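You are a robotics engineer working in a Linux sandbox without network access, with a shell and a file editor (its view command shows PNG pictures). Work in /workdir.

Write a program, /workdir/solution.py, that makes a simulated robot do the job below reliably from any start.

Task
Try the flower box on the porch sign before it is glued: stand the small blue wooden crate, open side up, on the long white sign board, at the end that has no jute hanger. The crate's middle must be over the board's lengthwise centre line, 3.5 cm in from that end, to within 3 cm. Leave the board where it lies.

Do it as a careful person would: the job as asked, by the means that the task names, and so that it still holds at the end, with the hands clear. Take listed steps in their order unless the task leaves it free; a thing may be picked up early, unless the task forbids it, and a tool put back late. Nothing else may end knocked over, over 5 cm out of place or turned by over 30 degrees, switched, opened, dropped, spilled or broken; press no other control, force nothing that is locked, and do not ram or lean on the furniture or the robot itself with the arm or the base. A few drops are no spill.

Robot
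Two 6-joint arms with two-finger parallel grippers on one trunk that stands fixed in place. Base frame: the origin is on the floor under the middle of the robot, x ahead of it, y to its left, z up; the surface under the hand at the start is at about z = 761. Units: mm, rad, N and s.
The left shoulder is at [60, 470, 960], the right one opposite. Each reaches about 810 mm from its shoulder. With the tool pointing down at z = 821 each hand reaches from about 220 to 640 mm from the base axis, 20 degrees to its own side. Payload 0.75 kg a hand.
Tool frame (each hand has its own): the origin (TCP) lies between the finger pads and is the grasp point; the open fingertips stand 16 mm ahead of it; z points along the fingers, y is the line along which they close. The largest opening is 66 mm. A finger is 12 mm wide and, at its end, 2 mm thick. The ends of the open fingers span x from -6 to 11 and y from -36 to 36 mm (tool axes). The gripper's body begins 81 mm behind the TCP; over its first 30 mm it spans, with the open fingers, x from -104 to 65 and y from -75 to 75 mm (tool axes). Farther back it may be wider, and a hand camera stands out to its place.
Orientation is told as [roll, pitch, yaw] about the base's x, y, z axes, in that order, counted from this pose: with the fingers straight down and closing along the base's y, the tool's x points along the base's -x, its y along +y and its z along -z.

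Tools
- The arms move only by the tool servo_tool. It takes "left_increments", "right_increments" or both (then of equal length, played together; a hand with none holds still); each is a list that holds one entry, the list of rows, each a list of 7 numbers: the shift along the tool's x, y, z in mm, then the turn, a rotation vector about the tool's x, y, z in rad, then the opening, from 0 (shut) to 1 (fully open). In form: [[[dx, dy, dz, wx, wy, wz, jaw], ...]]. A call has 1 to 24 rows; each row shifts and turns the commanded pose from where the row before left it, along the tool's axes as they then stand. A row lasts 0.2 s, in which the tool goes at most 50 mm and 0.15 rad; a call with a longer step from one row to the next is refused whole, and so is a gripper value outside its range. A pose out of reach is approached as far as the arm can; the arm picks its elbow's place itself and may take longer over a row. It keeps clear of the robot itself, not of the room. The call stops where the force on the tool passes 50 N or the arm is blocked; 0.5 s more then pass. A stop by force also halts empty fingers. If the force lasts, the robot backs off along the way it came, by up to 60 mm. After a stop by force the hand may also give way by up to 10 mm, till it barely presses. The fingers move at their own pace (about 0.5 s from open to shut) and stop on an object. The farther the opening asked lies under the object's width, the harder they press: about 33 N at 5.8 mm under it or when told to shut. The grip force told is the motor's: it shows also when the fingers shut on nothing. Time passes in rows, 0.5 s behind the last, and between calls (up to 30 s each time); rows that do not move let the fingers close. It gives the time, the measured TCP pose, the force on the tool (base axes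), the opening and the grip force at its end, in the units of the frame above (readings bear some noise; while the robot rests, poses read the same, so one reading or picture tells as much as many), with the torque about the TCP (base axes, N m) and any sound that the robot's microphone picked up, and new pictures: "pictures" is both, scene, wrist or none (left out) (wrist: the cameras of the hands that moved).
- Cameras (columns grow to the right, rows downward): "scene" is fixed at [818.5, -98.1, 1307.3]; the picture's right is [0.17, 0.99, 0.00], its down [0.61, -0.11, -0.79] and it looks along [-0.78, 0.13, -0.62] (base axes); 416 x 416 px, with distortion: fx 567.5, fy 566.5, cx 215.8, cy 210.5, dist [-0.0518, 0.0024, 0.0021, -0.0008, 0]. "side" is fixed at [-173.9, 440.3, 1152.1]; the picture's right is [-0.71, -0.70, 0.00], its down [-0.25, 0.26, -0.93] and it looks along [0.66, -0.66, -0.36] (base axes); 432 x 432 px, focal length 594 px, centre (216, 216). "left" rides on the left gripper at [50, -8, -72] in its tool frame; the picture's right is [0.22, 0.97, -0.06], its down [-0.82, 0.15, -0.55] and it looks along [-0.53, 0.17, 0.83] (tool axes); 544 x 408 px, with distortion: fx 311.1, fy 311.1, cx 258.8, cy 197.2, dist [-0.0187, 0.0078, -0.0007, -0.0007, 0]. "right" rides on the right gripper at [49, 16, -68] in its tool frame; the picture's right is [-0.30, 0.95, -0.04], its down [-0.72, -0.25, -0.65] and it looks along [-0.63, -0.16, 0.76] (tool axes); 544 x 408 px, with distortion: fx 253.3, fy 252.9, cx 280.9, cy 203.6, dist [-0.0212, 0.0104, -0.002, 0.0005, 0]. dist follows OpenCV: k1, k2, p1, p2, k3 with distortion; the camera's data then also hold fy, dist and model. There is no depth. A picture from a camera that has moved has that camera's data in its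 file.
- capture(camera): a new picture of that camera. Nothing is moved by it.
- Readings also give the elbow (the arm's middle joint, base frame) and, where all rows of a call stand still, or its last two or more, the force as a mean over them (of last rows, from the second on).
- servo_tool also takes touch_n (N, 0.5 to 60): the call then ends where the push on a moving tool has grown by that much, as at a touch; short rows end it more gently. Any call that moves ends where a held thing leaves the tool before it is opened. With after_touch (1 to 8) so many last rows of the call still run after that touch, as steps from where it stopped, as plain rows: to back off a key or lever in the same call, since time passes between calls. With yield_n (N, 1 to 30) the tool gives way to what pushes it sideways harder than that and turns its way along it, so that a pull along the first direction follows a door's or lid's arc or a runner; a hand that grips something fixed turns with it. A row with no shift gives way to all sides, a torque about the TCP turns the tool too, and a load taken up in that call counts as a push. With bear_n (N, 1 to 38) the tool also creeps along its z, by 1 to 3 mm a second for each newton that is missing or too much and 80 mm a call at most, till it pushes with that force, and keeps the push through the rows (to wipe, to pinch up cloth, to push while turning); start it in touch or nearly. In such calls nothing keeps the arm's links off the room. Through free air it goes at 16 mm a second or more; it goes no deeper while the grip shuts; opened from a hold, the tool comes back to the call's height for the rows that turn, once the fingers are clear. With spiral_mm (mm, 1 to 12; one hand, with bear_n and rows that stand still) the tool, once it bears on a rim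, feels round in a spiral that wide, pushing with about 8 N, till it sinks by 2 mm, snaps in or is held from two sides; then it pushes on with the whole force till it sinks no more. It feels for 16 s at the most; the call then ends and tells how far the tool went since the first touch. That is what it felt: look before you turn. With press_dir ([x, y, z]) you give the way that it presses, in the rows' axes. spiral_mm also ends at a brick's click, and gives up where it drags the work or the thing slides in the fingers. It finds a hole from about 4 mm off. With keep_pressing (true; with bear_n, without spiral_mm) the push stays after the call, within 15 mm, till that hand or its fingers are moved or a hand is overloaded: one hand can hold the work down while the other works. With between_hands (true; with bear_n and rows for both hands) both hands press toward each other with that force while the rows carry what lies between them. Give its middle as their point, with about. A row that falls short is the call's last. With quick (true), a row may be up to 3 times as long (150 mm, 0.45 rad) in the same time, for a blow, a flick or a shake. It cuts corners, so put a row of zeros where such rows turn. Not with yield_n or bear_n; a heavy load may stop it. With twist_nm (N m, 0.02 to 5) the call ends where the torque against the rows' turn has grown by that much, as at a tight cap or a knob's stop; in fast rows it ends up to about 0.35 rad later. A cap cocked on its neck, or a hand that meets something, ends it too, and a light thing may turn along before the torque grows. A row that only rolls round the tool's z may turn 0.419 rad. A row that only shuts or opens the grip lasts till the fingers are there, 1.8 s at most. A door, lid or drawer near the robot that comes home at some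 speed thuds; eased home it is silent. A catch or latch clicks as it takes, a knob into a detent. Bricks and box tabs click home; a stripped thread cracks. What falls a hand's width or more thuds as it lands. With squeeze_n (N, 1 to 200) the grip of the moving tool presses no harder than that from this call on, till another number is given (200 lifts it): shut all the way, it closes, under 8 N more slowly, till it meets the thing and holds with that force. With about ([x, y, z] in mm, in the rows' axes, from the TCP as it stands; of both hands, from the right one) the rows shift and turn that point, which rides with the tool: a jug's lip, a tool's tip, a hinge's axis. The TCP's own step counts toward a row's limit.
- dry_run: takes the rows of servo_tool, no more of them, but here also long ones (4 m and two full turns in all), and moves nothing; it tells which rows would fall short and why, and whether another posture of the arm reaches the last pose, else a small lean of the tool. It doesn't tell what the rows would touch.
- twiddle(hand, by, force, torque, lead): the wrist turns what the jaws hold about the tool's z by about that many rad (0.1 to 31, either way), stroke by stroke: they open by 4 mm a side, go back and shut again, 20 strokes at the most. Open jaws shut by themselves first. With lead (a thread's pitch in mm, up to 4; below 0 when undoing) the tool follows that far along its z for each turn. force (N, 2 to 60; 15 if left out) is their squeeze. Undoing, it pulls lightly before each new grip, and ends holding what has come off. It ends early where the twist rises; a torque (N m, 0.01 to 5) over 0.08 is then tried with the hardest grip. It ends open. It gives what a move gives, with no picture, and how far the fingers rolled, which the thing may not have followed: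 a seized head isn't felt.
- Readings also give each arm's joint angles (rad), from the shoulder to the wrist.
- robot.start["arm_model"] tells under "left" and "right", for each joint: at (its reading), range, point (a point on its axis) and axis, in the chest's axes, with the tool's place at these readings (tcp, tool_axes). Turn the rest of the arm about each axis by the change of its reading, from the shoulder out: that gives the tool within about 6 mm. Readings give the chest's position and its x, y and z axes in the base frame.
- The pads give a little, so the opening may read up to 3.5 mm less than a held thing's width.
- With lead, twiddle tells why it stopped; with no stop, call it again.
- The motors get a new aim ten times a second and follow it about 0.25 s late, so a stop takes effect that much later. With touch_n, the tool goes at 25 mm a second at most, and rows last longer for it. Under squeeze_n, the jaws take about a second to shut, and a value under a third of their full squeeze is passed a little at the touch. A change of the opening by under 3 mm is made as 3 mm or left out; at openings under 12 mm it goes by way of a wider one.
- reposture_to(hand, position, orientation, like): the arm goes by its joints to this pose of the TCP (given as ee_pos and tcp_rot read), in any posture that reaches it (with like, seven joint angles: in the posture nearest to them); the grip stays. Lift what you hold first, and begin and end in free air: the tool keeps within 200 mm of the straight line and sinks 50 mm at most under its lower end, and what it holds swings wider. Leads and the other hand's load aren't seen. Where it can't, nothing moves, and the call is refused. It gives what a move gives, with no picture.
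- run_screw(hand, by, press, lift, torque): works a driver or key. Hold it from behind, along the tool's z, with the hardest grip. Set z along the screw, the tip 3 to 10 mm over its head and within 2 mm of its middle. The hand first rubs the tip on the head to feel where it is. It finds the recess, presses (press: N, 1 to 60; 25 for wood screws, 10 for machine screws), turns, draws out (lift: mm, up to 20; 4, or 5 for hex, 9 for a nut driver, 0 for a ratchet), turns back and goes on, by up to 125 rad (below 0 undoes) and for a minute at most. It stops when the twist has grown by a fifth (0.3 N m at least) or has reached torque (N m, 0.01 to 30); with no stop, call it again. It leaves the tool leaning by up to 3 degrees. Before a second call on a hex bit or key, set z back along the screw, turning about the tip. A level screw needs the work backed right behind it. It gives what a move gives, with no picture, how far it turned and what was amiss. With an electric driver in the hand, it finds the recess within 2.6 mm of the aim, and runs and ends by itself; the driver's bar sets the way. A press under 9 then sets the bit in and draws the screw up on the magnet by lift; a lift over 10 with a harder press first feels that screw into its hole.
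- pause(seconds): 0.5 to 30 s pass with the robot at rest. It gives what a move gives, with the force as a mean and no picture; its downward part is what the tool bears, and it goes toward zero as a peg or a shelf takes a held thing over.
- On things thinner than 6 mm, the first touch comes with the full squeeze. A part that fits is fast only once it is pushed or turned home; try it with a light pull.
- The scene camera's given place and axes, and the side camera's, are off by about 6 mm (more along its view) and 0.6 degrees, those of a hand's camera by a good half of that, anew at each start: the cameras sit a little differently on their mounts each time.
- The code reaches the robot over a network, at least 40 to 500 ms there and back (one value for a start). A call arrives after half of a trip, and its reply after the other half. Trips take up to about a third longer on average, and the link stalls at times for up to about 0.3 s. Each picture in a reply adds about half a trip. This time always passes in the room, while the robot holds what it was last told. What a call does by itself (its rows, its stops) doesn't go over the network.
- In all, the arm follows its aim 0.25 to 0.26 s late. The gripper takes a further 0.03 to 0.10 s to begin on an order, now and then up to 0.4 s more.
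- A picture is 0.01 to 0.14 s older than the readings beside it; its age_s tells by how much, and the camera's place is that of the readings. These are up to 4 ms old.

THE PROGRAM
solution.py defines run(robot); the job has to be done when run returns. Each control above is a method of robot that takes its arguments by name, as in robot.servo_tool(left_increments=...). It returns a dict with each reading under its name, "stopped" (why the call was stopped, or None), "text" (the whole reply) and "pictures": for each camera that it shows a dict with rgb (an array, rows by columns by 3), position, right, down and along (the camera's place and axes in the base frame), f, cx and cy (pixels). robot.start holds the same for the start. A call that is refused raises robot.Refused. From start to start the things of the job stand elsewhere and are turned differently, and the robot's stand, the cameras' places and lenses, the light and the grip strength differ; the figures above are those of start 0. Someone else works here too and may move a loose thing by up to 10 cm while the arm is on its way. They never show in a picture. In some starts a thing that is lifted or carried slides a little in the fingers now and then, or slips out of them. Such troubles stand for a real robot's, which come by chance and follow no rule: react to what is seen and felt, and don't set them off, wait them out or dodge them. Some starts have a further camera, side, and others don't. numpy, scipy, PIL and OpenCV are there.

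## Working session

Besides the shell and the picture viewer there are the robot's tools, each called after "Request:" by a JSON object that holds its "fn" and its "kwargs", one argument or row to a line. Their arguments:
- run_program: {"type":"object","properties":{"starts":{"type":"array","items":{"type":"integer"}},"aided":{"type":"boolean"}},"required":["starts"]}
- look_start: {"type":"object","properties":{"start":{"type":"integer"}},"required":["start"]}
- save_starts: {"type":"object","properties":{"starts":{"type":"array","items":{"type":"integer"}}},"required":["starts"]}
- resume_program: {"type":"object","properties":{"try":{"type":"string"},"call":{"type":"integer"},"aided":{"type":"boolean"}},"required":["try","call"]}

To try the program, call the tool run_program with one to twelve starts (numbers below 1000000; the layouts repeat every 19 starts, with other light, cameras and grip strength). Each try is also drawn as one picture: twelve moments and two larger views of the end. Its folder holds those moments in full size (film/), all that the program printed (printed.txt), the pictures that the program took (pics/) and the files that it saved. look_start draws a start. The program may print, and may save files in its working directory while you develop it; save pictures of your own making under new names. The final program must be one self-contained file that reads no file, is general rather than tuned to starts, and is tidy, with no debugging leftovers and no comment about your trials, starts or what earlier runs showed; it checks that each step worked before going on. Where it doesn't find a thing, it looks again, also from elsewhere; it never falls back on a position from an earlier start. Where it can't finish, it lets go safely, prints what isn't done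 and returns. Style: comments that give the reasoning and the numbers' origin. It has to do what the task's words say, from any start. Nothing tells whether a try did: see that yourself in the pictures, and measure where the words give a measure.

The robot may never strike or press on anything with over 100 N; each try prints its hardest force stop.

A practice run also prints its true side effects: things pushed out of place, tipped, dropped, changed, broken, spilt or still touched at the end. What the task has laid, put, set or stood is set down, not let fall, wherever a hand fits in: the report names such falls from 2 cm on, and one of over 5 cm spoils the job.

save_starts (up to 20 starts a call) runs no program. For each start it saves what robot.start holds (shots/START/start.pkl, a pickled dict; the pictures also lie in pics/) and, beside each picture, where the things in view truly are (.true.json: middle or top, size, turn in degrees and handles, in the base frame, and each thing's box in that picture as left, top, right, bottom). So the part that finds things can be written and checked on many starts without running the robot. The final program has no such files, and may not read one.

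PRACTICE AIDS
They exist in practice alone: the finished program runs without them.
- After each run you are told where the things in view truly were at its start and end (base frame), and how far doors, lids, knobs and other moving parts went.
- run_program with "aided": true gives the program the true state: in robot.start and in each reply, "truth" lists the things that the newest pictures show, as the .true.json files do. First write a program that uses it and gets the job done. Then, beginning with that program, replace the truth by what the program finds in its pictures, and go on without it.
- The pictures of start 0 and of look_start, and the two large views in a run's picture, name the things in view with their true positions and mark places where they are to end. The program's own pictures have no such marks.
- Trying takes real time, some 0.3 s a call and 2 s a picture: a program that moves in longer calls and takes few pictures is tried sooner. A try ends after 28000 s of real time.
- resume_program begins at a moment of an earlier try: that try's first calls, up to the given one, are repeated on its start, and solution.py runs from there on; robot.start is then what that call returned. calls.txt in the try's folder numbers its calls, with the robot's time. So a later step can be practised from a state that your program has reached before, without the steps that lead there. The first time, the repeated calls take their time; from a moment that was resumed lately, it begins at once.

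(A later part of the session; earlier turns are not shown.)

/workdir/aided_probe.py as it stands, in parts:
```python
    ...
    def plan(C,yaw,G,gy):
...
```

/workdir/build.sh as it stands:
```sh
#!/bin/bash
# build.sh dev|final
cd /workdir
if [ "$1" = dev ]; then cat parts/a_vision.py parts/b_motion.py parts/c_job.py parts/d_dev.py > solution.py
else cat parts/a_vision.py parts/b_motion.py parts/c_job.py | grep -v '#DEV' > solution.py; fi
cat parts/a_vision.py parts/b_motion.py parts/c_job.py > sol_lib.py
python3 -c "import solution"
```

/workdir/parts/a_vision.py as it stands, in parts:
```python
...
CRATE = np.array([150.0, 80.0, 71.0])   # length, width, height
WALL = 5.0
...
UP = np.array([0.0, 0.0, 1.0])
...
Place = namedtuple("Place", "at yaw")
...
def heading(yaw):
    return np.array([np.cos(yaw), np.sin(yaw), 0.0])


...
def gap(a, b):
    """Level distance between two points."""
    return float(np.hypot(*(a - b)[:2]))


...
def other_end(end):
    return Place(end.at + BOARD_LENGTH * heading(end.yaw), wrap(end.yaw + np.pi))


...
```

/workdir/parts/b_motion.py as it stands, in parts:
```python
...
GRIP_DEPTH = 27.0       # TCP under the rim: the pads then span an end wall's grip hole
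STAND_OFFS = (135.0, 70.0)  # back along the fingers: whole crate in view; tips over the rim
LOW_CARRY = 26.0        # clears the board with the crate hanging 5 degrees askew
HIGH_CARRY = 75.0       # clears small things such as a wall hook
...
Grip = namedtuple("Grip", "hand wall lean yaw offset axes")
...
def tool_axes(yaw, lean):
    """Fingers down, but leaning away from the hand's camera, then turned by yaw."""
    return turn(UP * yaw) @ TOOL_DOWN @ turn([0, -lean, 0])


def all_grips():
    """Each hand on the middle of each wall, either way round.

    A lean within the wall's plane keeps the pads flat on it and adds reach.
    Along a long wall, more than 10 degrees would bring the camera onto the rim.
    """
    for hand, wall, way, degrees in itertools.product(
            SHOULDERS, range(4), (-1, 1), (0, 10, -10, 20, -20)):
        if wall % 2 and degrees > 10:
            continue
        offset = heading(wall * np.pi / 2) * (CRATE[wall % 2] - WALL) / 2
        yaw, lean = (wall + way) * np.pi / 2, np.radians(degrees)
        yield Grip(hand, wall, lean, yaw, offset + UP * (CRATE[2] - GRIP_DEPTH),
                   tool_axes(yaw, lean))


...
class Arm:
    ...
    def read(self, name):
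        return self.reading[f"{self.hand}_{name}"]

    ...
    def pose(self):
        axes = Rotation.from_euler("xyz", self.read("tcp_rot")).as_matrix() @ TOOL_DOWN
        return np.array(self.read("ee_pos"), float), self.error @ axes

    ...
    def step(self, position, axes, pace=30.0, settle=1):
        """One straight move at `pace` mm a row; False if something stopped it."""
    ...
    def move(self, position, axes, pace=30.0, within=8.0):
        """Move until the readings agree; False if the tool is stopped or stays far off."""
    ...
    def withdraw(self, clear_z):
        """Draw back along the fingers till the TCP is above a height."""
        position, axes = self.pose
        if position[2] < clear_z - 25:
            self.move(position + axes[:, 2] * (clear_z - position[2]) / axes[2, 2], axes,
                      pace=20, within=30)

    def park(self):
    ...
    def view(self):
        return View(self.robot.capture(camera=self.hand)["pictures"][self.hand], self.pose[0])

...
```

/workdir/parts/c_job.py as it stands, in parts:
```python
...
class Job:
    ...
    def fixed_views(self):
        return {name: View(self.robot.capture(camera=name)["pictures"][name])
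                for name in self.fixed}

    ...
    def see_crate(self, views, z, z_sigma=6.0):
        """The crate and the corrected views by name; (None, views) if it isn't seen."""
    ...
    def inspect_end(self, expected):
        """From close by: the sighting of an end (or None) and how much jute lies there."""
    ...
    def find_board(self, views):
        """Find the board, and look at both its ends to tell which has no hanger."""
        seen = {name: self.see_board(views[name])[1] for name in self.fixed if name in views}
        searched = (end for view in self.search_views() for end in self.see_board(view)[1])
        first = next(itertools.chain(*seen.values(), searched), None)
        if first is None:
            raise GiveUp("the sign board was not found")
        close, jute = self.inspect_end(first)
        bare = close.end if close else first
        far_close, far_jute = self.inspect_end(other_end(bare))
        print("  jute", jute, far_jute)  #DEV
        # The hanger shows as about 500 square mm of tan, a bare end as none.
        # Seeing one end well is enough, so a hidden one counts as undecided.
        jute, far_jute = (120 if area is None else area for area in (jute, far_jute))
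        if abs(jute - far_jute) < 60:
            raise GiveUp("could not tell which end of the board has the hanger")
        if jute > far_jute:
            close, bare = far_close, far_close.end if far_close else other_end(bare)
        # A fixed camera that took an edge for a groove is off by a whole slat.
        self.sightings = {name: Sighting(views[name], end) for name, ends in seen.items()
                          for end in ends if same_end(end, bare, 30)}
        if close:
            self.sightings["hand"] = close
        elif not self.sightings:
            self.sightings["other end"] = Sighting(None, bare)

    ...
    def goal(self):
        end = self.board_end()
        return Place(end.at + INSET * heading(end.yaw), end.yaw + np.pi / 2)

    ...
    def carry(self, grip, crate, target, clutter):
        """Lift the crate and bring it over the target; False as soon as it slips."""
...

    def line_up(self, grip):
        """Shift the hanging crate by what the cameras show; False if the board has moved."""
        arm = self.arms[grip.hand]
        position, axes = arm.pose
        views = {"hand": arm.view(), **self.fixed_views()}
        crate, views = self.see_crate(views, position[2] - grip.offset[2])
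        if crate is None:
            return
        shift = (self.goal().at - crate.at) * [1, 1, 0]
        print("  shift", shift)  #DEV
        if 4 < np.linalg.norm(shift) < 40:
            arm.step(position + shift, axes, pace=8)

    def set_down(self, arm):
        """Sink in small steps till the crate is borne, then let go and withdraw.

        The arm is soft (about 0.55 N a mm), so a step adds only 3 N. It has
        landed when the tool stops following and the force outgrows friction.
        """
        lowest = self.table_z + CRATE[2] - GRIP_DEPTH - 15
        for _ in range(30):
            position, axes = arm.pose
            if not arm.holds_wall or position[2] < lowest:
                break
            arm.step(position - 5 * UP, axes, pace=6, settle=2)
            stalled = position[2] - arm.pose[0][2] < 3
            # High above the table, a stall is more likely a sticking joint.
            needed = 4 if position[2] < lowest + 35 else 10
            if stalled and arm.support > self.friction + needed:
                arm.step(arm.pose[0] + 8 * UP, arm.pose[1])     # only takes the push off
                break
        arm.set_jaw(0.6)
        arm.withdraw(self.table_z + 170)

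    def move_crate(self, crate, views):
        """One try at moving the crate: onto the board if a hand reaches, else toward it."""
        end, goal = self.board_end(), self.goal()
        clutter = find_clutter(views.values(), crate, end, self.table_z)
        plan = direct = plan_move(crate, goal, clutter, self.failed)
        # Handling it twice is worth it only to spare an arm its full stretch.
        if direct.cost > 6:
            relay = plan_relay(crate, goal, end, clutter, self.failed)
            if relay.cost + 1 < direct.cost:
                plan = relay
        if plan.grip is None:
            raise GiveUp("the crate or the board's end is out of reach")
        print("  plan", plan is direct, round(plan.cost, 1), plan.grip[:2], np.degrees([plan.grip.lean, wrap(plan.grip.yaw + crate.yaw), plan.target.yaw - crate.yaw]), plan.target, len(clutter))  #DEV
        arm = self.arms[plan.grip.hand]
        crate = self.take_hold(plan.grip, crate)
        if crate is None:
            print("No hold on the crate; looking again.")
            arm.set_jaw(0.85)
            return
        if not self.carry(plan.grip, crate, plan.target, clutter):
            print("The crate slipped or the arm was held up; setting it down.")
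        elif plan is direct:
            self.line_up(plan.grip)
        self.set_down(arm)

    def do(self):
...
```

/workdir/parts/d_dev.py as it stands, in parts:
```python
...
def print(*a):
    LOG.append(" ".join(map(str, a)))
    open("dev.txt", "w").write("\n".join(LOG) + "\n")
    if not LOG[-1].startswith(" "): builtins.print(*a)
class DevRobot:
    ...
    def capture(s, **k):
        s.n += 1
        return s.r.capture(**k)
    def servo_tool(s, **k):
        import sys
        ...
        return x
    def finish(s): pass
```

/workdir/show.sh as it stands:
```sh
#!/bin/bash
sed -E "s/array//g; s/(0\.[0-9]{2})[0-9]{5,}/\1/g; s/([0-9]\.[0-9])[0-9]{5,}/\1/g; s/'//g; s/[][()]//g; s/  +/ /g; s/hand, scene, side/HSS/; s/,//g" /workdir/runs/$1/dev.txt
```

```bash
cd /workdir && ls runs; ./show.sh 006_start10; echo; ./show.sh 006_start4
```

```text
004_start0
005_start1
005_start3
005_start5
005_start9
006_start0
006_start10
006_start4
006_start9
 1 3s park l 271 470 1058 Fz 2.7 w 65.9 TRUE 356 -164 760 @-92 t0
 2 5s park r 272 -470 1059 Fz 5.5 w 65.9 TRUE 356 -164 760 @-92 t0
 see scene side <356 -164 762 @88.1> 0.94 
 5 9s look_at r 346 -167 984 Fz -5.8 w 65.9 TRUE 356 -164 760 @-92 t0
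 see scene side hand <347 -161 766 @88.2> 0.95 -4.4 -3.7 3.5
 board fixed 2.2 <426 82 771 @87.5> 92.3 2.4 -1.6 dtype=float32
 board fixed 1.9 <426 80 771 @88.5> 60.7 2.  -1.4 dtype=float32 <441 702 771 @-91.5> 5.1 0.8 -1.9 dtype=float32
 7 14s park r 273 -467 1058 Fz 2.2 w 65.9 TRUE 356 -164 760 @-92 t0
 8 17s look_at l 415 119 963 Fz -5.5 w 65.9 TRUE 356 -164 760 @-92 t0
 board hand 1.8 <422 80 771 @86.0> 48.1 2.5 -1.7 dtype=float32
 10 22s look_at l 451 656 957 Fz -4.2 w 65.9 TRUE 356 -164 760 @-92 t0
 board hand 1.9 <457 676 771 @-93.5> 56.1 1.6 -2.2 dtype=float32
 jute 0 512
 rim 2.5 3.2 2.2
 plan False 2.5 right 0 20. -1.8 89.3 <388 18 766 @177.4> 399
 12 25s park l 274 473 1059 Fz 4.8 w 65.9 TRUE 356 -164 760 @-92 t0
 13 29s take_hold r 302 -91 938 Fz -2.0 w 55.9 TRUE 356 -164 760 @-92 t0
 see HSS <345 -167 761 @88.3> 0.95 -3.  -4.9 4.6
 17 32s take_hold r 318 -87 875 Fz 6.1 w 55.9 TRUE 344 -215 760 @-93 t0
 see HSS <332 -221 761 @87.1> 0.92 -3.  -4.3 4.3
No hold on the crate; looking again.
 21 35s set_jaw r 318 -87 874 Fz 6.54 w 55.9 TRUE 343 -218 760 @-93 t0
 22 37s withdraw r 294 -94 942 Fz -9.3 w 55.9 TRUE 343 -218 760 @-93 t0
 23 40s park r 271 -470 1056 Fz -8.9 w 55.9 TRUE 343 -218 760 @-93 t0
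 see scene side <345 -219 766 @86.9> 0.89 
 26 43s look_at r 338 -224 993 Fz -2.4 w 55.9 TRUE 343 -218 760 @-93 t0
 see scene side hand <334 -213 766 @86.8> 0.92 -4.5 -3.5 2.8
 board fixed 2.2 <426 83 771 @87.0> 81.5 2.5 -1.7 dtype=float32
 off 1.1 0.9
 board fixed 1.8 <427 83 771 @88.5> 52.9 2.1 -1.6 dtype=float32 <444 701 771 @-91.5> 5.3 0.8 -2.  dtype=float32
 off 1.7 1.8
 board hand 0.5 
 rim 2.5 2.5 2.3
 plan False 2.5 right 0 20. -3.2 90.6 <388 19 766 @177.4> 420
 28 48s take_hold r 295 -135 940 Fz 6.5 w 55.9 TRUE 343 -218 760 @-93 t0
 see HSS <331 -220 760 @86.9> 0.92 -2.9 -4.9 4.2
 32 51s take_hold r 304 -142 868 Fz 4.7 w 55.9 TRUE 343 -218 760 @-93 t0
 see HSS <330 -223 762 @87.0> 0.92 -3.4 -3.1 4.8
 36 55s take_hold r 329 -150 803 Fz 6.0 w 55.9 TRUE 338 -217 760 @-91 t0
 see HSS <327 -224 762 @87.6> 0.92 -3.1 -1.2 5. 
 40 58s set_jaw r 331 -149 803 Fz 8.54 w 2.6 TRUE 338 -216 760 @-91 t0
 crowded True False False False False False False
 42 61s carry r 327 -163 861 Fz -11.6 w 2.6 TRUE 336 -233 818 @-92 t3
 43 62s carry r 331 -153 883 Fz -7.2 w 2.6 TRUE 341 -222 839 @-92 t3
 slid 0.0
 45 64s carry r 326 -110 898 Fz 0.8 w 2.6 TRUE 353 -175 851 @-77 t4
 46 66s carry r 323 -107 886 Fz 4.5 w 2.6 TRUE 350 -173 840 @-77 t4
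 slid 0.0
 48 68s carry r 312 -80 829 Fz 2.4 w 2.6 TRUE 354 -136 784 @-62 t2
 slid 0.0
 50 70s carry r 310 -48 834 Fz 2.9 w 2.6 TRUE 364 -92 787 @-46 t2
 slid 0.0
 52 72s carry r 307 -21 834 Fz 1.0 w 2.6 TRUE 371 -49 785 @-31 t3
 slid 0.0
 54 74s carry r 310 1 832 Fz 0.6 w 2.6 TRUE 380 -12 783 @-17 t2
 slid 0.0
 56 76s carry r 318 22 834 Fz 0.6 w 2.6 TRUE 388 26 783 @-2 t2
 slid 0.0
 58 78s set_down r 317 21 829 Fz 3.38 w 2.6 TRUE 388 26 778 @-2 t2
 59 79s set_down r 318 22 824 Fz 3.68 w 2.6 TRUE 388 27 774 @-2 t2
 60 80s set_down r 319 23 821 Fz 4.11 w 2.6 TRUE 388 28 770 @-2 t2
 61 82s set_down r 319 23 815 Fz 4.2 w 2.6 TRUE 389 28 765 @-2 t2
 62 83s set_down r 319 24 810 Fz 4.42 w 2.6 TRUE 389 29 760 @-2 t2
 63 84s set_down r 320 25 810 Fz 8.37 w 2.6 TRUE 389 30 760 @-2 t2
 64 86s set_down r 320 26 810 Fz 12.52 w 3.0 TRUE 390 32 760 @-2 t2
 65 87s set_down r 320 26 810 Fz 3.3 w 2.6 TRUE 390 31 760 @-2 t2
 66 89s set_jaw r 321 25 810 Fz 3.51 w 39.6 TRUE 389 31 760 @-2 t0
 67 91s withdraw r 314 -25 912 Fz -4.3 w 39.6 TRUE 386 24 760 @0 t0
 68 92s withdraw r 313 -46 957 Fz -7.0 w 39.6 TRUE 386 24 760 @0 t0
 69 96s park r 266 -472 1057 Fz -9.4 w 39.6 TRUE 386 24 760 @0 t0
 see scene side <389 22 761 @0.4> 0.99 
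 72 100s look_at l 328 29 977 Fz -4.8 w 65.9 TRUE 386 24 760 @0 t0
 see scene side hand <385 28 761 @0.3> 0.99 -0.7 -3.1 0.3
 board fixed 2.2 
 off 1.1
 board fixed 1.8 <456 687 766 @-92.5> 5.1 0.8 -1.9 dtype=float32
 off 0.5
 board hand 1.8 
 off 3.5
 rim 3.6 3.1 2.8
 plan True 0.5 left 1 10. 0.3 -2.8 <433 118 766 @-2.6> 546
 74 105s take_hold l 361 63 943 Fz 3.2 w 55.9 TRUE 386 24 760 @0 t0
 see HSS <384 28 762 @0.4> 0.99 -0.2 -2.7 0.6
 78 108s take_hold l 368 64 874 Fz 5.0 w 55.9 TRUE 386 24 760 @0 t0
 see HSS <382 30 761 @0.4> 0.99 1.5 -1.8 0.3
 82 111s take_hold l 379 66 805 Fz 5.4 w 55.9 TRUE 386 24 760 @0 t0
 see HSS <386 30 760 @0.3> 0.99 0.1 -0.3 0.5
 86 115s set_jaw l 380 68 803 Fz 4.3 w 3.0 TRUE 386 23 760 @0 t1
 crowded False False False False
 88 116s carry l 382 74 809 Fz -6.8 w 3.0 TRUE 390 31 763 @0 t2
 89 118s carry l 386 71 825 Fz -8.1 w 3.0 TRUE 393 27 779 @0 t2
 slid 0.0
 91 120s carry l 402 93 833 Fz -5.5 w 3.0 TRUE 409 49 787 @-1 t2
 slid 0.0
 93 122s carry l 419 124 830 Fz -6.1 w 3.0 TRUE 425 81 785 @-2 t2
 slid 0.0
 95 124s carry l 434 155 830 Fz -6.2 w 3.0 TRUE 439 111 784 @-3 t2
 slid 0.0
 see HSS <439 117 788 @177.6> 0.99 0.5 1.1 1.1
 shift -5.8 3.6 -0. 
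 100 127s line_up l 429 159 830 Fz -5.2 w 3.0 TRUE 435 115 784 @-3 t2
 101 128s set_down l 430 158 828 Fz -3.79 w 3.0 TRUE 435 115 783 @-3 t2
 102 130s set_down l 431 158 828 Fz -1.56 w 3.0 TRUE 436 114 783 @-3 t2
 103 131s set_down l 432 157 827 Fz 0.85 w 3.0 TRUE 437 113 781 @-4 t3
 104 132s set_down l 433 156 827 Fz 3.65 w 3.0 TRUE 438 112 780 @-4 t3
 105 134s set_down l 434 155 825 Fz 5.34 w 3.0 TRUE 439 111 778 @-3 t4
 106 135s set_down l 434 156 821 Fz 5.41 w 3.0 TRUE 439 111 774 @-4 t4
 107 136s set_down l 433 156 816 Fz 5.05 w 3.0 TRUE 438 111 769 @-4 t4
 108 138s set_down l 434 155 812 Fz 7.09 w 3.0 TRUE 438 111 765 @-4 t3
 109 139s set_down l 436 155 808 Fz 8.26 w 3.0 TRUE 440 111 765 @-4 t1
 110 140s set_down l 436 154 808 Fz 13.89 w 3.0 TRUE 441 110 765 @-4 t1
 111 141s set_down l 436 154 808 Fz 4.7 w 3.0 TRUE 441 110 765 @-4 t1
 112 144s set_jaw l 436 154 808 Fz 0.72 w 39.2 TRUE 441 110 765 @-4 t0
 113 146s withdraw l 409 165 910 Fz -8.4 w 39.2 TRUE 441 110 765 @-4 t0
 114 148s withdraw l 400 166 960 Fz -8.9 w 39.2 TRUE 441 110 765 @-4 t0
 115 150s park l 271 470 1064 Fz 4.2 w 39.2 TRUE 441 110 765 @-4 t0
 see scene side <442 112 760 @-3.7> 0.99 
 118 154s look_at l 414 118 981 Fz -7.1 w 39.2 TRUE 441 110 765 @-4 t0
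 see scene side hand <439 112 765 @-3.7> 0.99 -0.2 -2.3 0.8
 board fixed 0.7 
 board fixed 1.6 <455 684 765 @-94.0> 5.3 0.7 -2.  dtype=float32
 off 9.5
 board hand 2.1 
 off 1.5
 rim 3.4 2.8 2.2
Done: the crate stands on the board 7 mm from its mark.
 120 160s park l 274 470 1058 Fz 4.8 w 39.2 TRUE 441 110 765 @-4 t0

 1 3s park l 272 470 1059 Fz 5.0 w 66.0 TRUE 411 -58 769 @-96 t0
 2 5s park r 272 -471 1057 Fz 3.6 w 66.0 TRUE 411 -58 769 @-96 t0
 see scene side <408 -62 765 @85.2> 0.97 
 5 9s look_at r 374 -75 990 Fz -5.7 w 66.0 TRUE 411 -58 769 @-96 t0
 see scene side hand <411 -51 763 @85.1> 0.97 -2.5 1.4 0.4
 board fixed 2.6 <480 51 768 @83.5> 35.6 2.9 0.  dtype=float32
 board fixed 2.5 
 7 14s park r 273 -468 1055 Fz 4.4 w 66.0 TRUE 411 -58 769 @-96 t0
 8 17s look_at l 437 92 959 Fz -5.7 w 66.0 TRUE 411 -58 769 @-96 t0
 board hand 2.5 <490 47 768 @82.0> 49.1 2.9 0.  dtype=float32
 10 21s look_at l 523 620 954 Fz -4.8 w 66.0 TRUE 411 -58 769 @-96 t0
 board hand 1.0 
 12 23s look_at l 498 593 1003 Fz -0.1 w 66.0 TRUE 411 -58 769 @-96 t0
 board hand 2.0 <537 659 768 @-98.0> 40.5 1.6 -2.3 dtype=float32
 jute 0 491
 rim 2.2 3.8 2.1
 plan True 7.5 left 0 10. -4.9 88.1 <486 85 768 @173.2> 316
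 14 29s take_hold l 395 24 941 Fz -5.8 w 55.9 TRUE 411 -58 769 @-96 t0
 15 30s take_hold l 396 23 942 Fz -6.12 w 55.9 TRUE 411 -58 769 @-96 t0
 see HSS <417 -60 767 @84.9> 0.97 -1.7 1.8 1.3
 19 32s take_hold l 411 13 881 Fz 3.2 w 55.9 TRUE 411 -58 769 @-96 t0
 see HSS <416 -60 768 @84.8> 0.97 -1.8 1.8 1.5
 23 34s take_hold l 424 16 811 Fz 3.5 w 55.9 TRUE 411 -58 769 @-96 t0
 see HSS <415 -61 768 @84.7> 0.99 -1.6 2.  2.1
 27 37s set_jaw l 425 15 811 Fz 4.32 w 2.9 TRUE 411 -54 769 @-95 t0
 crowded True True True False False
 29 39s carry l 416 14 856 Fz -10.6 w 2.9 TRUE 400 -55 805 @-96 t3
 30 41s carry l 420 8 889 Fz -9.2 w 2.9 TRUE 403 -62 845 @-97 t1
 slid 0.002
 32 42s carry l 414 43 891 Fz -1.2 w 2.9 TRUE 426 -27 843 @-75 t2
 slid 0.03
 34 44s carry l 407 67 889 Fz -2.0 w 2.9 TRUE 445 7 841 @-52 t2
 slid 0.03
 36 46s carry l 407 86 889 Fz -3.4 w 2.9 TRUE 466 45 841 @-30 t2
 slid 0.031
 38 48s carry l 417 93 858 Fz 2.5 w 2.9 TRUE 487 79 812 @-7 t1
 39 49s carry l 416 96 835 Fz -0.1 w 2.9 TRUE 486 82 786 @-7 t2
 slid 0.021
 see HSS <488 84 787 @172.7> 0.99 -3.5 1.5 1.6
 shift -3.7 -3.7 -0. 
 44 51s line_up l 414 94 834 Fz -1.0 w 2.9 TRUE 484 80 786 @-7 t2
 45 52s set_down l 414 93 832 Fz 2.2 w 2.9 TRUE 484 79 784 @-7 t2
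 46 54s set_down l 414 92 830 Fz 3.89 w 2.9 TRUE 485 78 782 @-7 t2
 47 55s set_down l 415 91 826 Fz 4.77 w 2.9 TRUE 485 77 779 @-7 t2
 48 56s set_down l 415 91 821 Fz 4.91 w 2.9 TRUE 486 77 774 @-7 t2
 49 57s set_down l 416 90 820 Fz 9.8 w 2.9 TRUE 486 76 774 @-7 t0
 50 58s set_down l 416 90 820 Fz 2.3 w 2.9 TRUE 486 76 774 @-7 t0
 51 60s set_jaw l 415 91 820 Fz 2.22 w 39.8 TRUE 486 77 774 @-7 t0
 52 62s withdraw l 405 72 917 Fz -9.3 w 39.8 TRUE 486 77 774 @-7 t0
 53 63s withdraw l 406 59 979 Fz -9.5 w 39.8 TRUE 486 77 774 @-7 t0
 54 66s park l 271 471 1059 Fz 4.8 w 39.8 TRUE 486 77 774 @-7 t0
 see scene side <488 74 771 @173.3> 0.99 
 57 70s look_at l 426 85 992 Fz -6.6 w 39.8 TRUE 486 77 774 @-7 t0
 see scene side hand <495 76 773 @173.2> 0.99 -1.7 1.  1.4
 board fixed 2.5 
 off 1.6
 board fixed 2.4 <547 646 773 @-96.5> 5.1 1.5 -0.9 dtype=float32
 off 6.7
 board hand 2.1 
 off 0.2
 rim 2.7 1.9 2.7
Done: the crate stands on the board 4 mm from its mark.
 59 75s park l 271 466 1054 Fz 5.4 w 39.8 TRUE 486 77 774 @-7 t0
```

```bash
cd /workdir && ./show.sh 006_start9 | sed -n '/plan/,$p' | head -60; ls runs/006_start9 runs/006_start9/pics | head -70 | tr '\n' ' '; cat t5.py; cat dev.py
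```

```text
 plan True 1.7 left 0 0. 4.1 88.6 <359 127 760 @182.7> 677
 15 35s take_hold l 269 62 936 Fz -3.8 w 55.9 TRUE 256 -84 754 @-85 t0
 16 37s take_hold l 260 -12 926 Fz -4.2 w 55.9 TRUE 256 -84 754 @-85 t0
 see HSS <255 -89 755 @93.1> 0.96 -2.4 -0.  3.8
 20 41s take_hold l 254 -16 873 Fz 5.9 w 55.9 TRUE 256 -84 754 @-85 t0
 see HSS <256 -86 753 @93.1> 0.95 -1.4 -1.5 4.1
 24 45s take_hold l 247 -13 795 Fz 3.6 w 55.9 TRUE 256 -84 754 @-85 t0
 see HSS <250 -85 752 @92.7> 0.96 -0.5 -2.1 3.7
 28 49s set_jaw l 247 -13 795 Fz 6.87 w 2.8 TRUE 256 -84 754 @-85 t0
 crowded False False False False False False False
 30 52s carry l 246 -6 800 Fz -6.3 w 2.8 TRUE 255 -77 754 @-85 t2
 31 53s carry l 247 -10 816 Fz -9.2 w 2.8 TRUE 257 -80 770 @-85 t2
 slid 0.003
 33 56s carry l 250 16 827 Fz -5.1 w 2.8 TRUE 278 -50 783 @-70 t1
 slid 0.006
 35 58s carry l 248 46 823 Fz -7.0 w 2.8 TRUE 294 -10 774 @-54 t3
 slid 0.008
 37 60s carry l 253 69 823 Fz -6.3 w 2.8 TRUE 311 26 772 @-39 t3
 slid 0.011
 39 63s carry l 260 90 822 Fz -6.6 w 2.8 TRUE 327 64 768 @-24 t5
 slid 0.01
 41 65s carry l 270 106 822 Fz -6.1 w 2.8 TRUE 343 98 767 @-9 t5
 slid 0.011
 43 67s carry l 289 122 822 Fz -6.4 w 2.8 TRUE 361 134 765 @6 t6
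 slid 0.008
 see HSS <356 126 774 @0.5> 0.94 -3.7 -2.1 -0.8
 shift -2.3 1.5 -0. 
 48 71s set_down l 289 121 821 Fz -3.16 w 2.8 TRUE 361 133 765 @6 t5
 49 73s set_down l 290 121 820 Fz -0.51 w 2.8 TRUE 362 133 765 @6 t5
 50 74s set_down l 291 119 819 Fz 2.02 w 2.8 TRUE 363 131 766 @6 t4
 51 76s set_down l 292 119 818 Fz 4.57 w 2.8 TRUE 364 131 765 @6 t4
 52 77s set_down l 292 118 814 Fz 5.27 w 2.8 TRUE 364 130 762 @6 t4
 53 79s set_down l 292 118 809 Fz 5.94 w 2.8 TRUE 365 130 758 @6 t3
 54 80s set_down l 292 118 806 Fz 6.82 w 2.8 TRUE 365 130 759 @6 t2
 55 82s set_down l 293 117 802 Fz 10.44 w 2.8 TRUE 366 129 759 @7 t1
 56 84s set_down l 294 116 802 Fz 16.84 w 2.8 TRUE 367 128 759 @7 t0
 57 85s set_down l 294 116 802 Fz 6.2 w 2.8 TRUE 367 128 759 @7 t0
 58 87s set_jaw l 292 119 801 Fz 4.37 w 39.8 TRUE 366 128 759 @7 t0
 59 89s withdraw l 289 126 903 Fz -8.7 w 39.8 TRUE 366 128 759 @7 t0
 60 91s withdraw l 291 124 960 Fz -9.8 w 39.8 TRUE 366 128 759 @7 t0
 61 95s park l 269 472 1058 Fz -8.6 w 39.8 TRUE 366 128 759 @7 t0
 see scene side <368 127 755 @6.5> 0.94 
 64 99s look_at l 357 134 983 Fz -5.9 w 39.8 TRUE 366 128 759 @7 t0
 see scene side hand <371 127 754 @5.7> 0.95 -1.  0.3 5.4
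 board fixed 1.8 
 off 1.2
 board fixed 1.3 
 off 0.2
 board hand 2.4 
 off 0.1
 rim 3.3 2.6 1.6
Done: the crate stands on the board 13 mm from its mark.
 66 106s park l 273 467 1056 Fz 5.0 w 39.8 TRUE 366 128 759 @7 t0
runs/006_start9: calls.txt dev.txt film film.png pics printed.txt solution.py  runs/006_start9/pics: 000_left.json 000_left.png 000_right.json 000_right.png 000_scene.json 000_scene.png 000_side.json 000_side.png 005_scene.json 005_scene.png 006_side.json 006_side.png 008_right.json 008_right.png 012_left.json 012_left.png 015_left.json 015_left.png 017_left.json 017_left.png 021_left.json 021_left.png 022_scene.json 022_scene.png 023_side.json 023_side.png 025_left.json 025_left.png 026_scene.json 026_scene.png 027_side.json 027_side.png 029_left.json 029_left.png 030_scene.json 030_scene.png 031_side.json 031_side.png 033_left.json 033_left.png 037_left.json 037_left.png 039_left.json 039_left.png 042_left.json 042_left.png 044_left.json 044_left.png 046_left.json 046_left.png 049_left.json 049_left.png 051_left.json 051_left.png 052_left.json 052_left.png 054_scene.json 054_scene.png 055_side.json 055_side.png from dev import *
from sol_lib import *
import time
rng=np.random.default_rng(0); none=np.zeros((0,3))
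for s in range(19):
    d,T=load(s); c=T['small crate']; C=np.array([*c['centre'][:2],c['foot_top_z'][0]])
    g=np.array(T['sign board foot end']['top']); u=np.array(T['sign board']['centre'])-g; yaw=np.arctan2(u[1],u[0])
    end=Place(g-38*heading(yaw),yaw); goal=Place(g,yaw+np.pi/2); out=[]
    for k in range(9):
        cr=Place(C+(100*heading(k*np.pi/4) if k else 0),np.radians(c['yaw'])+(rng.uniform(-.4,.4) if k else 0))
        p=plan_move(cr,goal,none); o=f'{p.cost:.1f}'
        if k==0 and p.grip: o+=f' {p.grip.hand[0]}{p.grip.wall} l{np.degrees(p.grip.lean):.0f} y{np.degrees(wrap(p.grip.yaw+cr.yaw)):.0f} by{np.degrees(p.target.yaw-cr.yaw):.0f}'
        if p.cost>6: t=time.time(); o+=f'/R{plan_relay(cr,goal,end,none).cost:.1f}'; t=time.time()-t
        out.append(o)
    print(s,' | '.join(out))
print(t)
import pickle,json,glob,os
import numpy as np, cv2
def load(s):
    d=pickle.load(open(f'shots/{s}/start.pkl','rb'))
    T={}
    for f in glob.glob(f'shots/{s}/pics/*.true.json'):
        for t in json.load(open(f))['things']: T[t['name']]=t
    return d,T
ALL=sorted(int(x) for x in os.listdir('shots'))
def montage(ims,W,name):
    h=max(i.shape[0] for i in ims); w=max(i.shape[1] for i in ims)
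    M=np.zeros((h*((len(ims)+W-1)//W),w*W,3),np.uint8)
    for k,i in enumerate(ims):
        if i.ndim==2: i=np.dstack([i]*3)
        M[(k//W)*h:(k//W)*h+i.shape[0],(k%W)*w:(k%W)*w+i.shape[1]]=i
    cv2.imwrite(name,M[...,::-1])
def project(p,P):
    P=np.asarray(P,float)-p['position']
    z=P@p['along']; x=P@p['right']/z; y=P@p['down']/z
    k1,k2,p1,p2,k3=p.get('dist',np.zeros(5)); r=x*x+y*y
    g=1+r*(k1+r*(k2+r*k3))
    return np.stack([p['cx']+p['f']*(x*g+2*p1*x*y+p2*(r+2*x*x)),p['cy']+p.get('fy',p['f'])*(y*g+p1*(r+2*y*y)+2*p2*x*y)],-1)
```

```bash
cd /workdir && python3 - <<'EOF'
import re
def sub(path, a, b):
    s=open(path).read(); assert s.count(a)==1,(path,a,s.count(a)); open(path,'w').write(s.replace(a,b))
B='parts/b_motion.py'; C='parts/c_job.py'
sub(B,'''        offset = heading(wall * np.pi / 2) * (CRATE[wall % 2] - WALL) / 2
        yaw, lean = (wall + way) * np.pi / 2, np.radians(degrees)
        yield Grip(hand, wall, lean, yaw, offset + UP * (CRATE[2] - GRIP_DEPTH),
                   tool_axes(yaw, lean))
''','''        rim = heading(wall * np.pi / 2) * (CRATE[wall % 2] - WALL) / 2 + UP * CRATE[2]
        yaw, lean = (wall + way) * np.pi / 2, np.radians(degrees)
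        axes = tool_axes(yaw, lean)
        yield Grip(hand, wall, lean, yaw, rim + GRIP_DEPTH * axes[:, 2], axes)
''')
sub(B,'LOW_CARRY = 26.0        # clears the board with the crate hanging 5 degrees askew',
      'LOW_CARRY = 32.0        # clears the board with the crate hanging 7 degrees askew')
sub(B,'''        """Draw back along the fingers till the TCP is above a height."""
        position, axes = self.pose
        if position[2] < clear_z - 25:
            self.move(position + axes[:, 2] * (clear_z - position[2]) / axes[2, 2], axes,
                      pace=20, within=30)
''','''        """Rise straight up till the TCP is at about this height."""
        position, axes = self.pose
        if position[2] < clear_z - 25:
            self.move(np.array([*position[:2], clear_z]), axes, pace=20, within=30)
''')
sub(C,'''        far_close, far_jute = self.inspect_end(other_end(bare))
''','''        # A hand's camera is degrees off in heading: too much over the board's length.
        far = other_end(Place(bare.at, first.yaw))
        far_close, far_jute = self.inspect_end(far)
''')
sub(C,'far_close.end if far_close else other_end(bare)','far_close.end if far_close else far')
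sub(C,'''    def line_up(self, grip):
        """Shift the hanging crate by what the cameras show; False if the board has moved."""
        arm = self.arms[grip.hand]
        position, axes = arm.pose
        views = {"hand": arm.view(), **self.fixed_views()}
        crate, views = self.see_crate(views, position[2] - grip.offset[2])
        if crate is None:
            return
        shift = (self.goal().at - crate.at) * [1, 1, 0]
        print("  shift", shift)  #DEV
        if 4 < np.linalg.norm(shift) < 40:
            arm.step(position + shift, axes, pace=8)

    def set_down(self, arm):
''','''    def way_left(self, grip):
        """The shift that the hanging crate still needs, as far as the cameras show it."""
        arm = self.arms[grip.hand]
        views = {"hand": arm.view(), **self.fixed_views()}
        self.robot.keep("lineup", views=views, z=arm.pose[0][2] - grip.offset[2], sightings=self.sightings, table_z=self.table_z)  #DEV
        crate, _ = self.see_crate(views, arm.pose[0][2] - grip.offset[2])
        if crate is None or gap(self.goal().at, crate.at) > 40:
            return np.zeros(3)
        print("  shift", self.goal().at - crate.at)  #DEV
        return self.goal().at - crate.at

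    def set_down(self, arm, shift=0.0):
''')
sub(C,'''        for _ in range(30):
            position, axes = arm.pose
            if not arm.holds_wall or position[2] < lowest:
                break
            arm.step(position - 5 * UP, axes, pace=6, settle=2)
''','''        spot = arm.pose[0] + shift
        for _ in range(30):
            position, axes = arm.pose
            if not arm.holds_wall or position[2] < lowest:
                break
            # The joints come unstuck one by one, which draws the tool aside;
            # that is steered against only while the crate hangs free.
            aside = (spot - position) * [0.6, 0.6, 0] * (arm.support < self.friction)
            arm.step(position + aside - 5 * UP, axes, pace=8, settle=2)
''')
sub(C,'''        if not self.carry(plan.grip, crate, plan.target, clutter):
            print("The crate slipped or the arm was held up; setting it down.")
        elif plan is direct:
            self.line_up(plan.grip)
        self.set_down(arm)
''','''        arrived = self.carry(plan.grip, crate, plan.target, clutter)
        if not arrived:
            print("The crate slipped or the arm was held up; setting it down.")
        self.set_down(arm, self.way_left(plan.grip) if arrived and plan is direct else 0.0)
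''')
sub('parts/d_dev.py','''    def finish(s): pass
''','''    def finish(s): pass
    def keep(s, name, **k):
        def flat(o):
            if isinstance(o, View): return {**vars(o), "rgb": o.rgb.astype(np.uint8), "_view": 1}
            if isinstance(o, dict): return {a: flat(b) for a, b in o.items()}
            if isinstance(o, tuple): return tuple(map(flat, o))
            return o
        pickle.dump({**flat(k), "truth": s.truth}, open(f"{name}_{s.n}.pkl", "wb"))
''')
sub('parts/d_dev.py','''        return s.r.capture(**k)
''','''        x = s.r.capture(**k)
        s.truth = {**getattr(s, "truth", {}), **{t["name"]: t for t in x.get("truth") or []}}
        return x
''')
EOF
./build.sh dev && python3 t5.py
```

```text
0 2.7 l2 l20 y-3 by-90 | 2.2 | 1.6 | 1.6 | 1.7 | 7.1/R1.7 | 7.1/R1.7 | 7.6/R1.7 | inf/R2.5
1 2.8 r2 l20 y-6 by91 | 3.2 | 2.6 | 2.6 | 3.1 | 2.6 | 3.0 | 2.7 | 3.5
2 2.7 r2 l20 y-4 by90 | 1.6 | 0.9 | 1.1 | 1.9 | 3.0 | 2.9 | 2.6 | 2.6
3 2.5 l2 l10 y-7 by90 | 2.1 | 1.4 | 0.8 | 1.3 | 7.8/R1.9 | inf/R1.9 | inf/R1.8 | inf/R2.0
4 10.4 l2 l10 y-6 by91/R3.8 | 12.7/R16.0 | 2.0 | 1.8 | 2.9 | inf/R3.6 | inf/R3.7 | inf/R4.3 | inf/R12.7
5 0.9 l2 l0 y0 by-90 | 0.9 | 0.9 | 0.9 | 0.9 | 1.0 | 1.8 | 2.1 | 1.4
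6 inf/R1.3 | 7.0/R2.1 | 1.6 | 1.4 | 2.5 | inf/R1.4 | inf/R1.6 | inf/R1.4 | inf/R1.8
7 3.1 l2 l10 y2 by90 | 2.6 | 0.9 | 1.1 | 2.1 | 7.0/R2.9 | inf/R3.3 | inf/R3.4 | inf/R3.7
8 8.7 r2 l20 y-5 by90/R2.4 | 12.1/R2.9 | 3.8 | 3.4 | 8.6/R2.3 | 8.8/R2.5 | 9.0/R2.7 | 8.6/R2.4 | 8.6/R2.7
9 1.6 l2 l0 y5 by90 | 1.0 | 0.9 | 1.0 | 1.1 | 7.6/R1.3 | inf/R1.4 | inf/R1.4 | 2.4
10 inf/R2.8 | inf/R2.9 | 2.5 | 2.0 | inf/R2.4 | inf/R2.9 | inf/R2.8 | inf/R2.8 | inf/R2.7
11 2.0 r2 l20 y-3 by90 | 2.6 | 1.9 | 1.9 | 1.9 | 2.4 | 1.9 | 1.9 | 1.9
12 1.2 l2 l0 y2 by90 | 1.4 | 0.8 | 0.9 | 0.9 | 1.8 | 3.7 | 8.3/R2.3 | 2.2
13 9.7 r2 l20 y6 by90/R3.3 | inf/R4.4 | 5.0 | 3.4 | 9.6/R2.7 | 9.9/R3.1 | 9.6/R2.8 | 9.6/R3.2 | inf/R4.0
14 1.8 r2 l10 y-4 by90 | 1.7 | 2.2 | 1.7 | 1.8 | 1.7 | 2.1 | 1.7 | 2.1
15 2.5 l2 l10 y1 by90 | 2.0 | 1.0 | 0.8 | 1.6 | 6.7/R2.1 | inf/R2.1 | inf/R1.9 | inf/R2.2
16 1.0 l2 l0 y-2 by90 | 1.1 | 1.1 | 0.9 | 0.9 | 1.2 | 2.3 | 2.2 | 1.4
17 1.8 l2 l0 y3 by90 | 1.1 | 0.9 | 0.8 | 1.3 | 6.2/R1.9 | 7.5/R2.0 | 7.4/R1.9 | 2.7
18 1.9 l2 l10 y6 by90 | 1.6 | 0.9 | 1.0 | 0.9 | 2.4 | inf/R2.2 | inf/R2.6 | 5.2
0.16075682640075684
```

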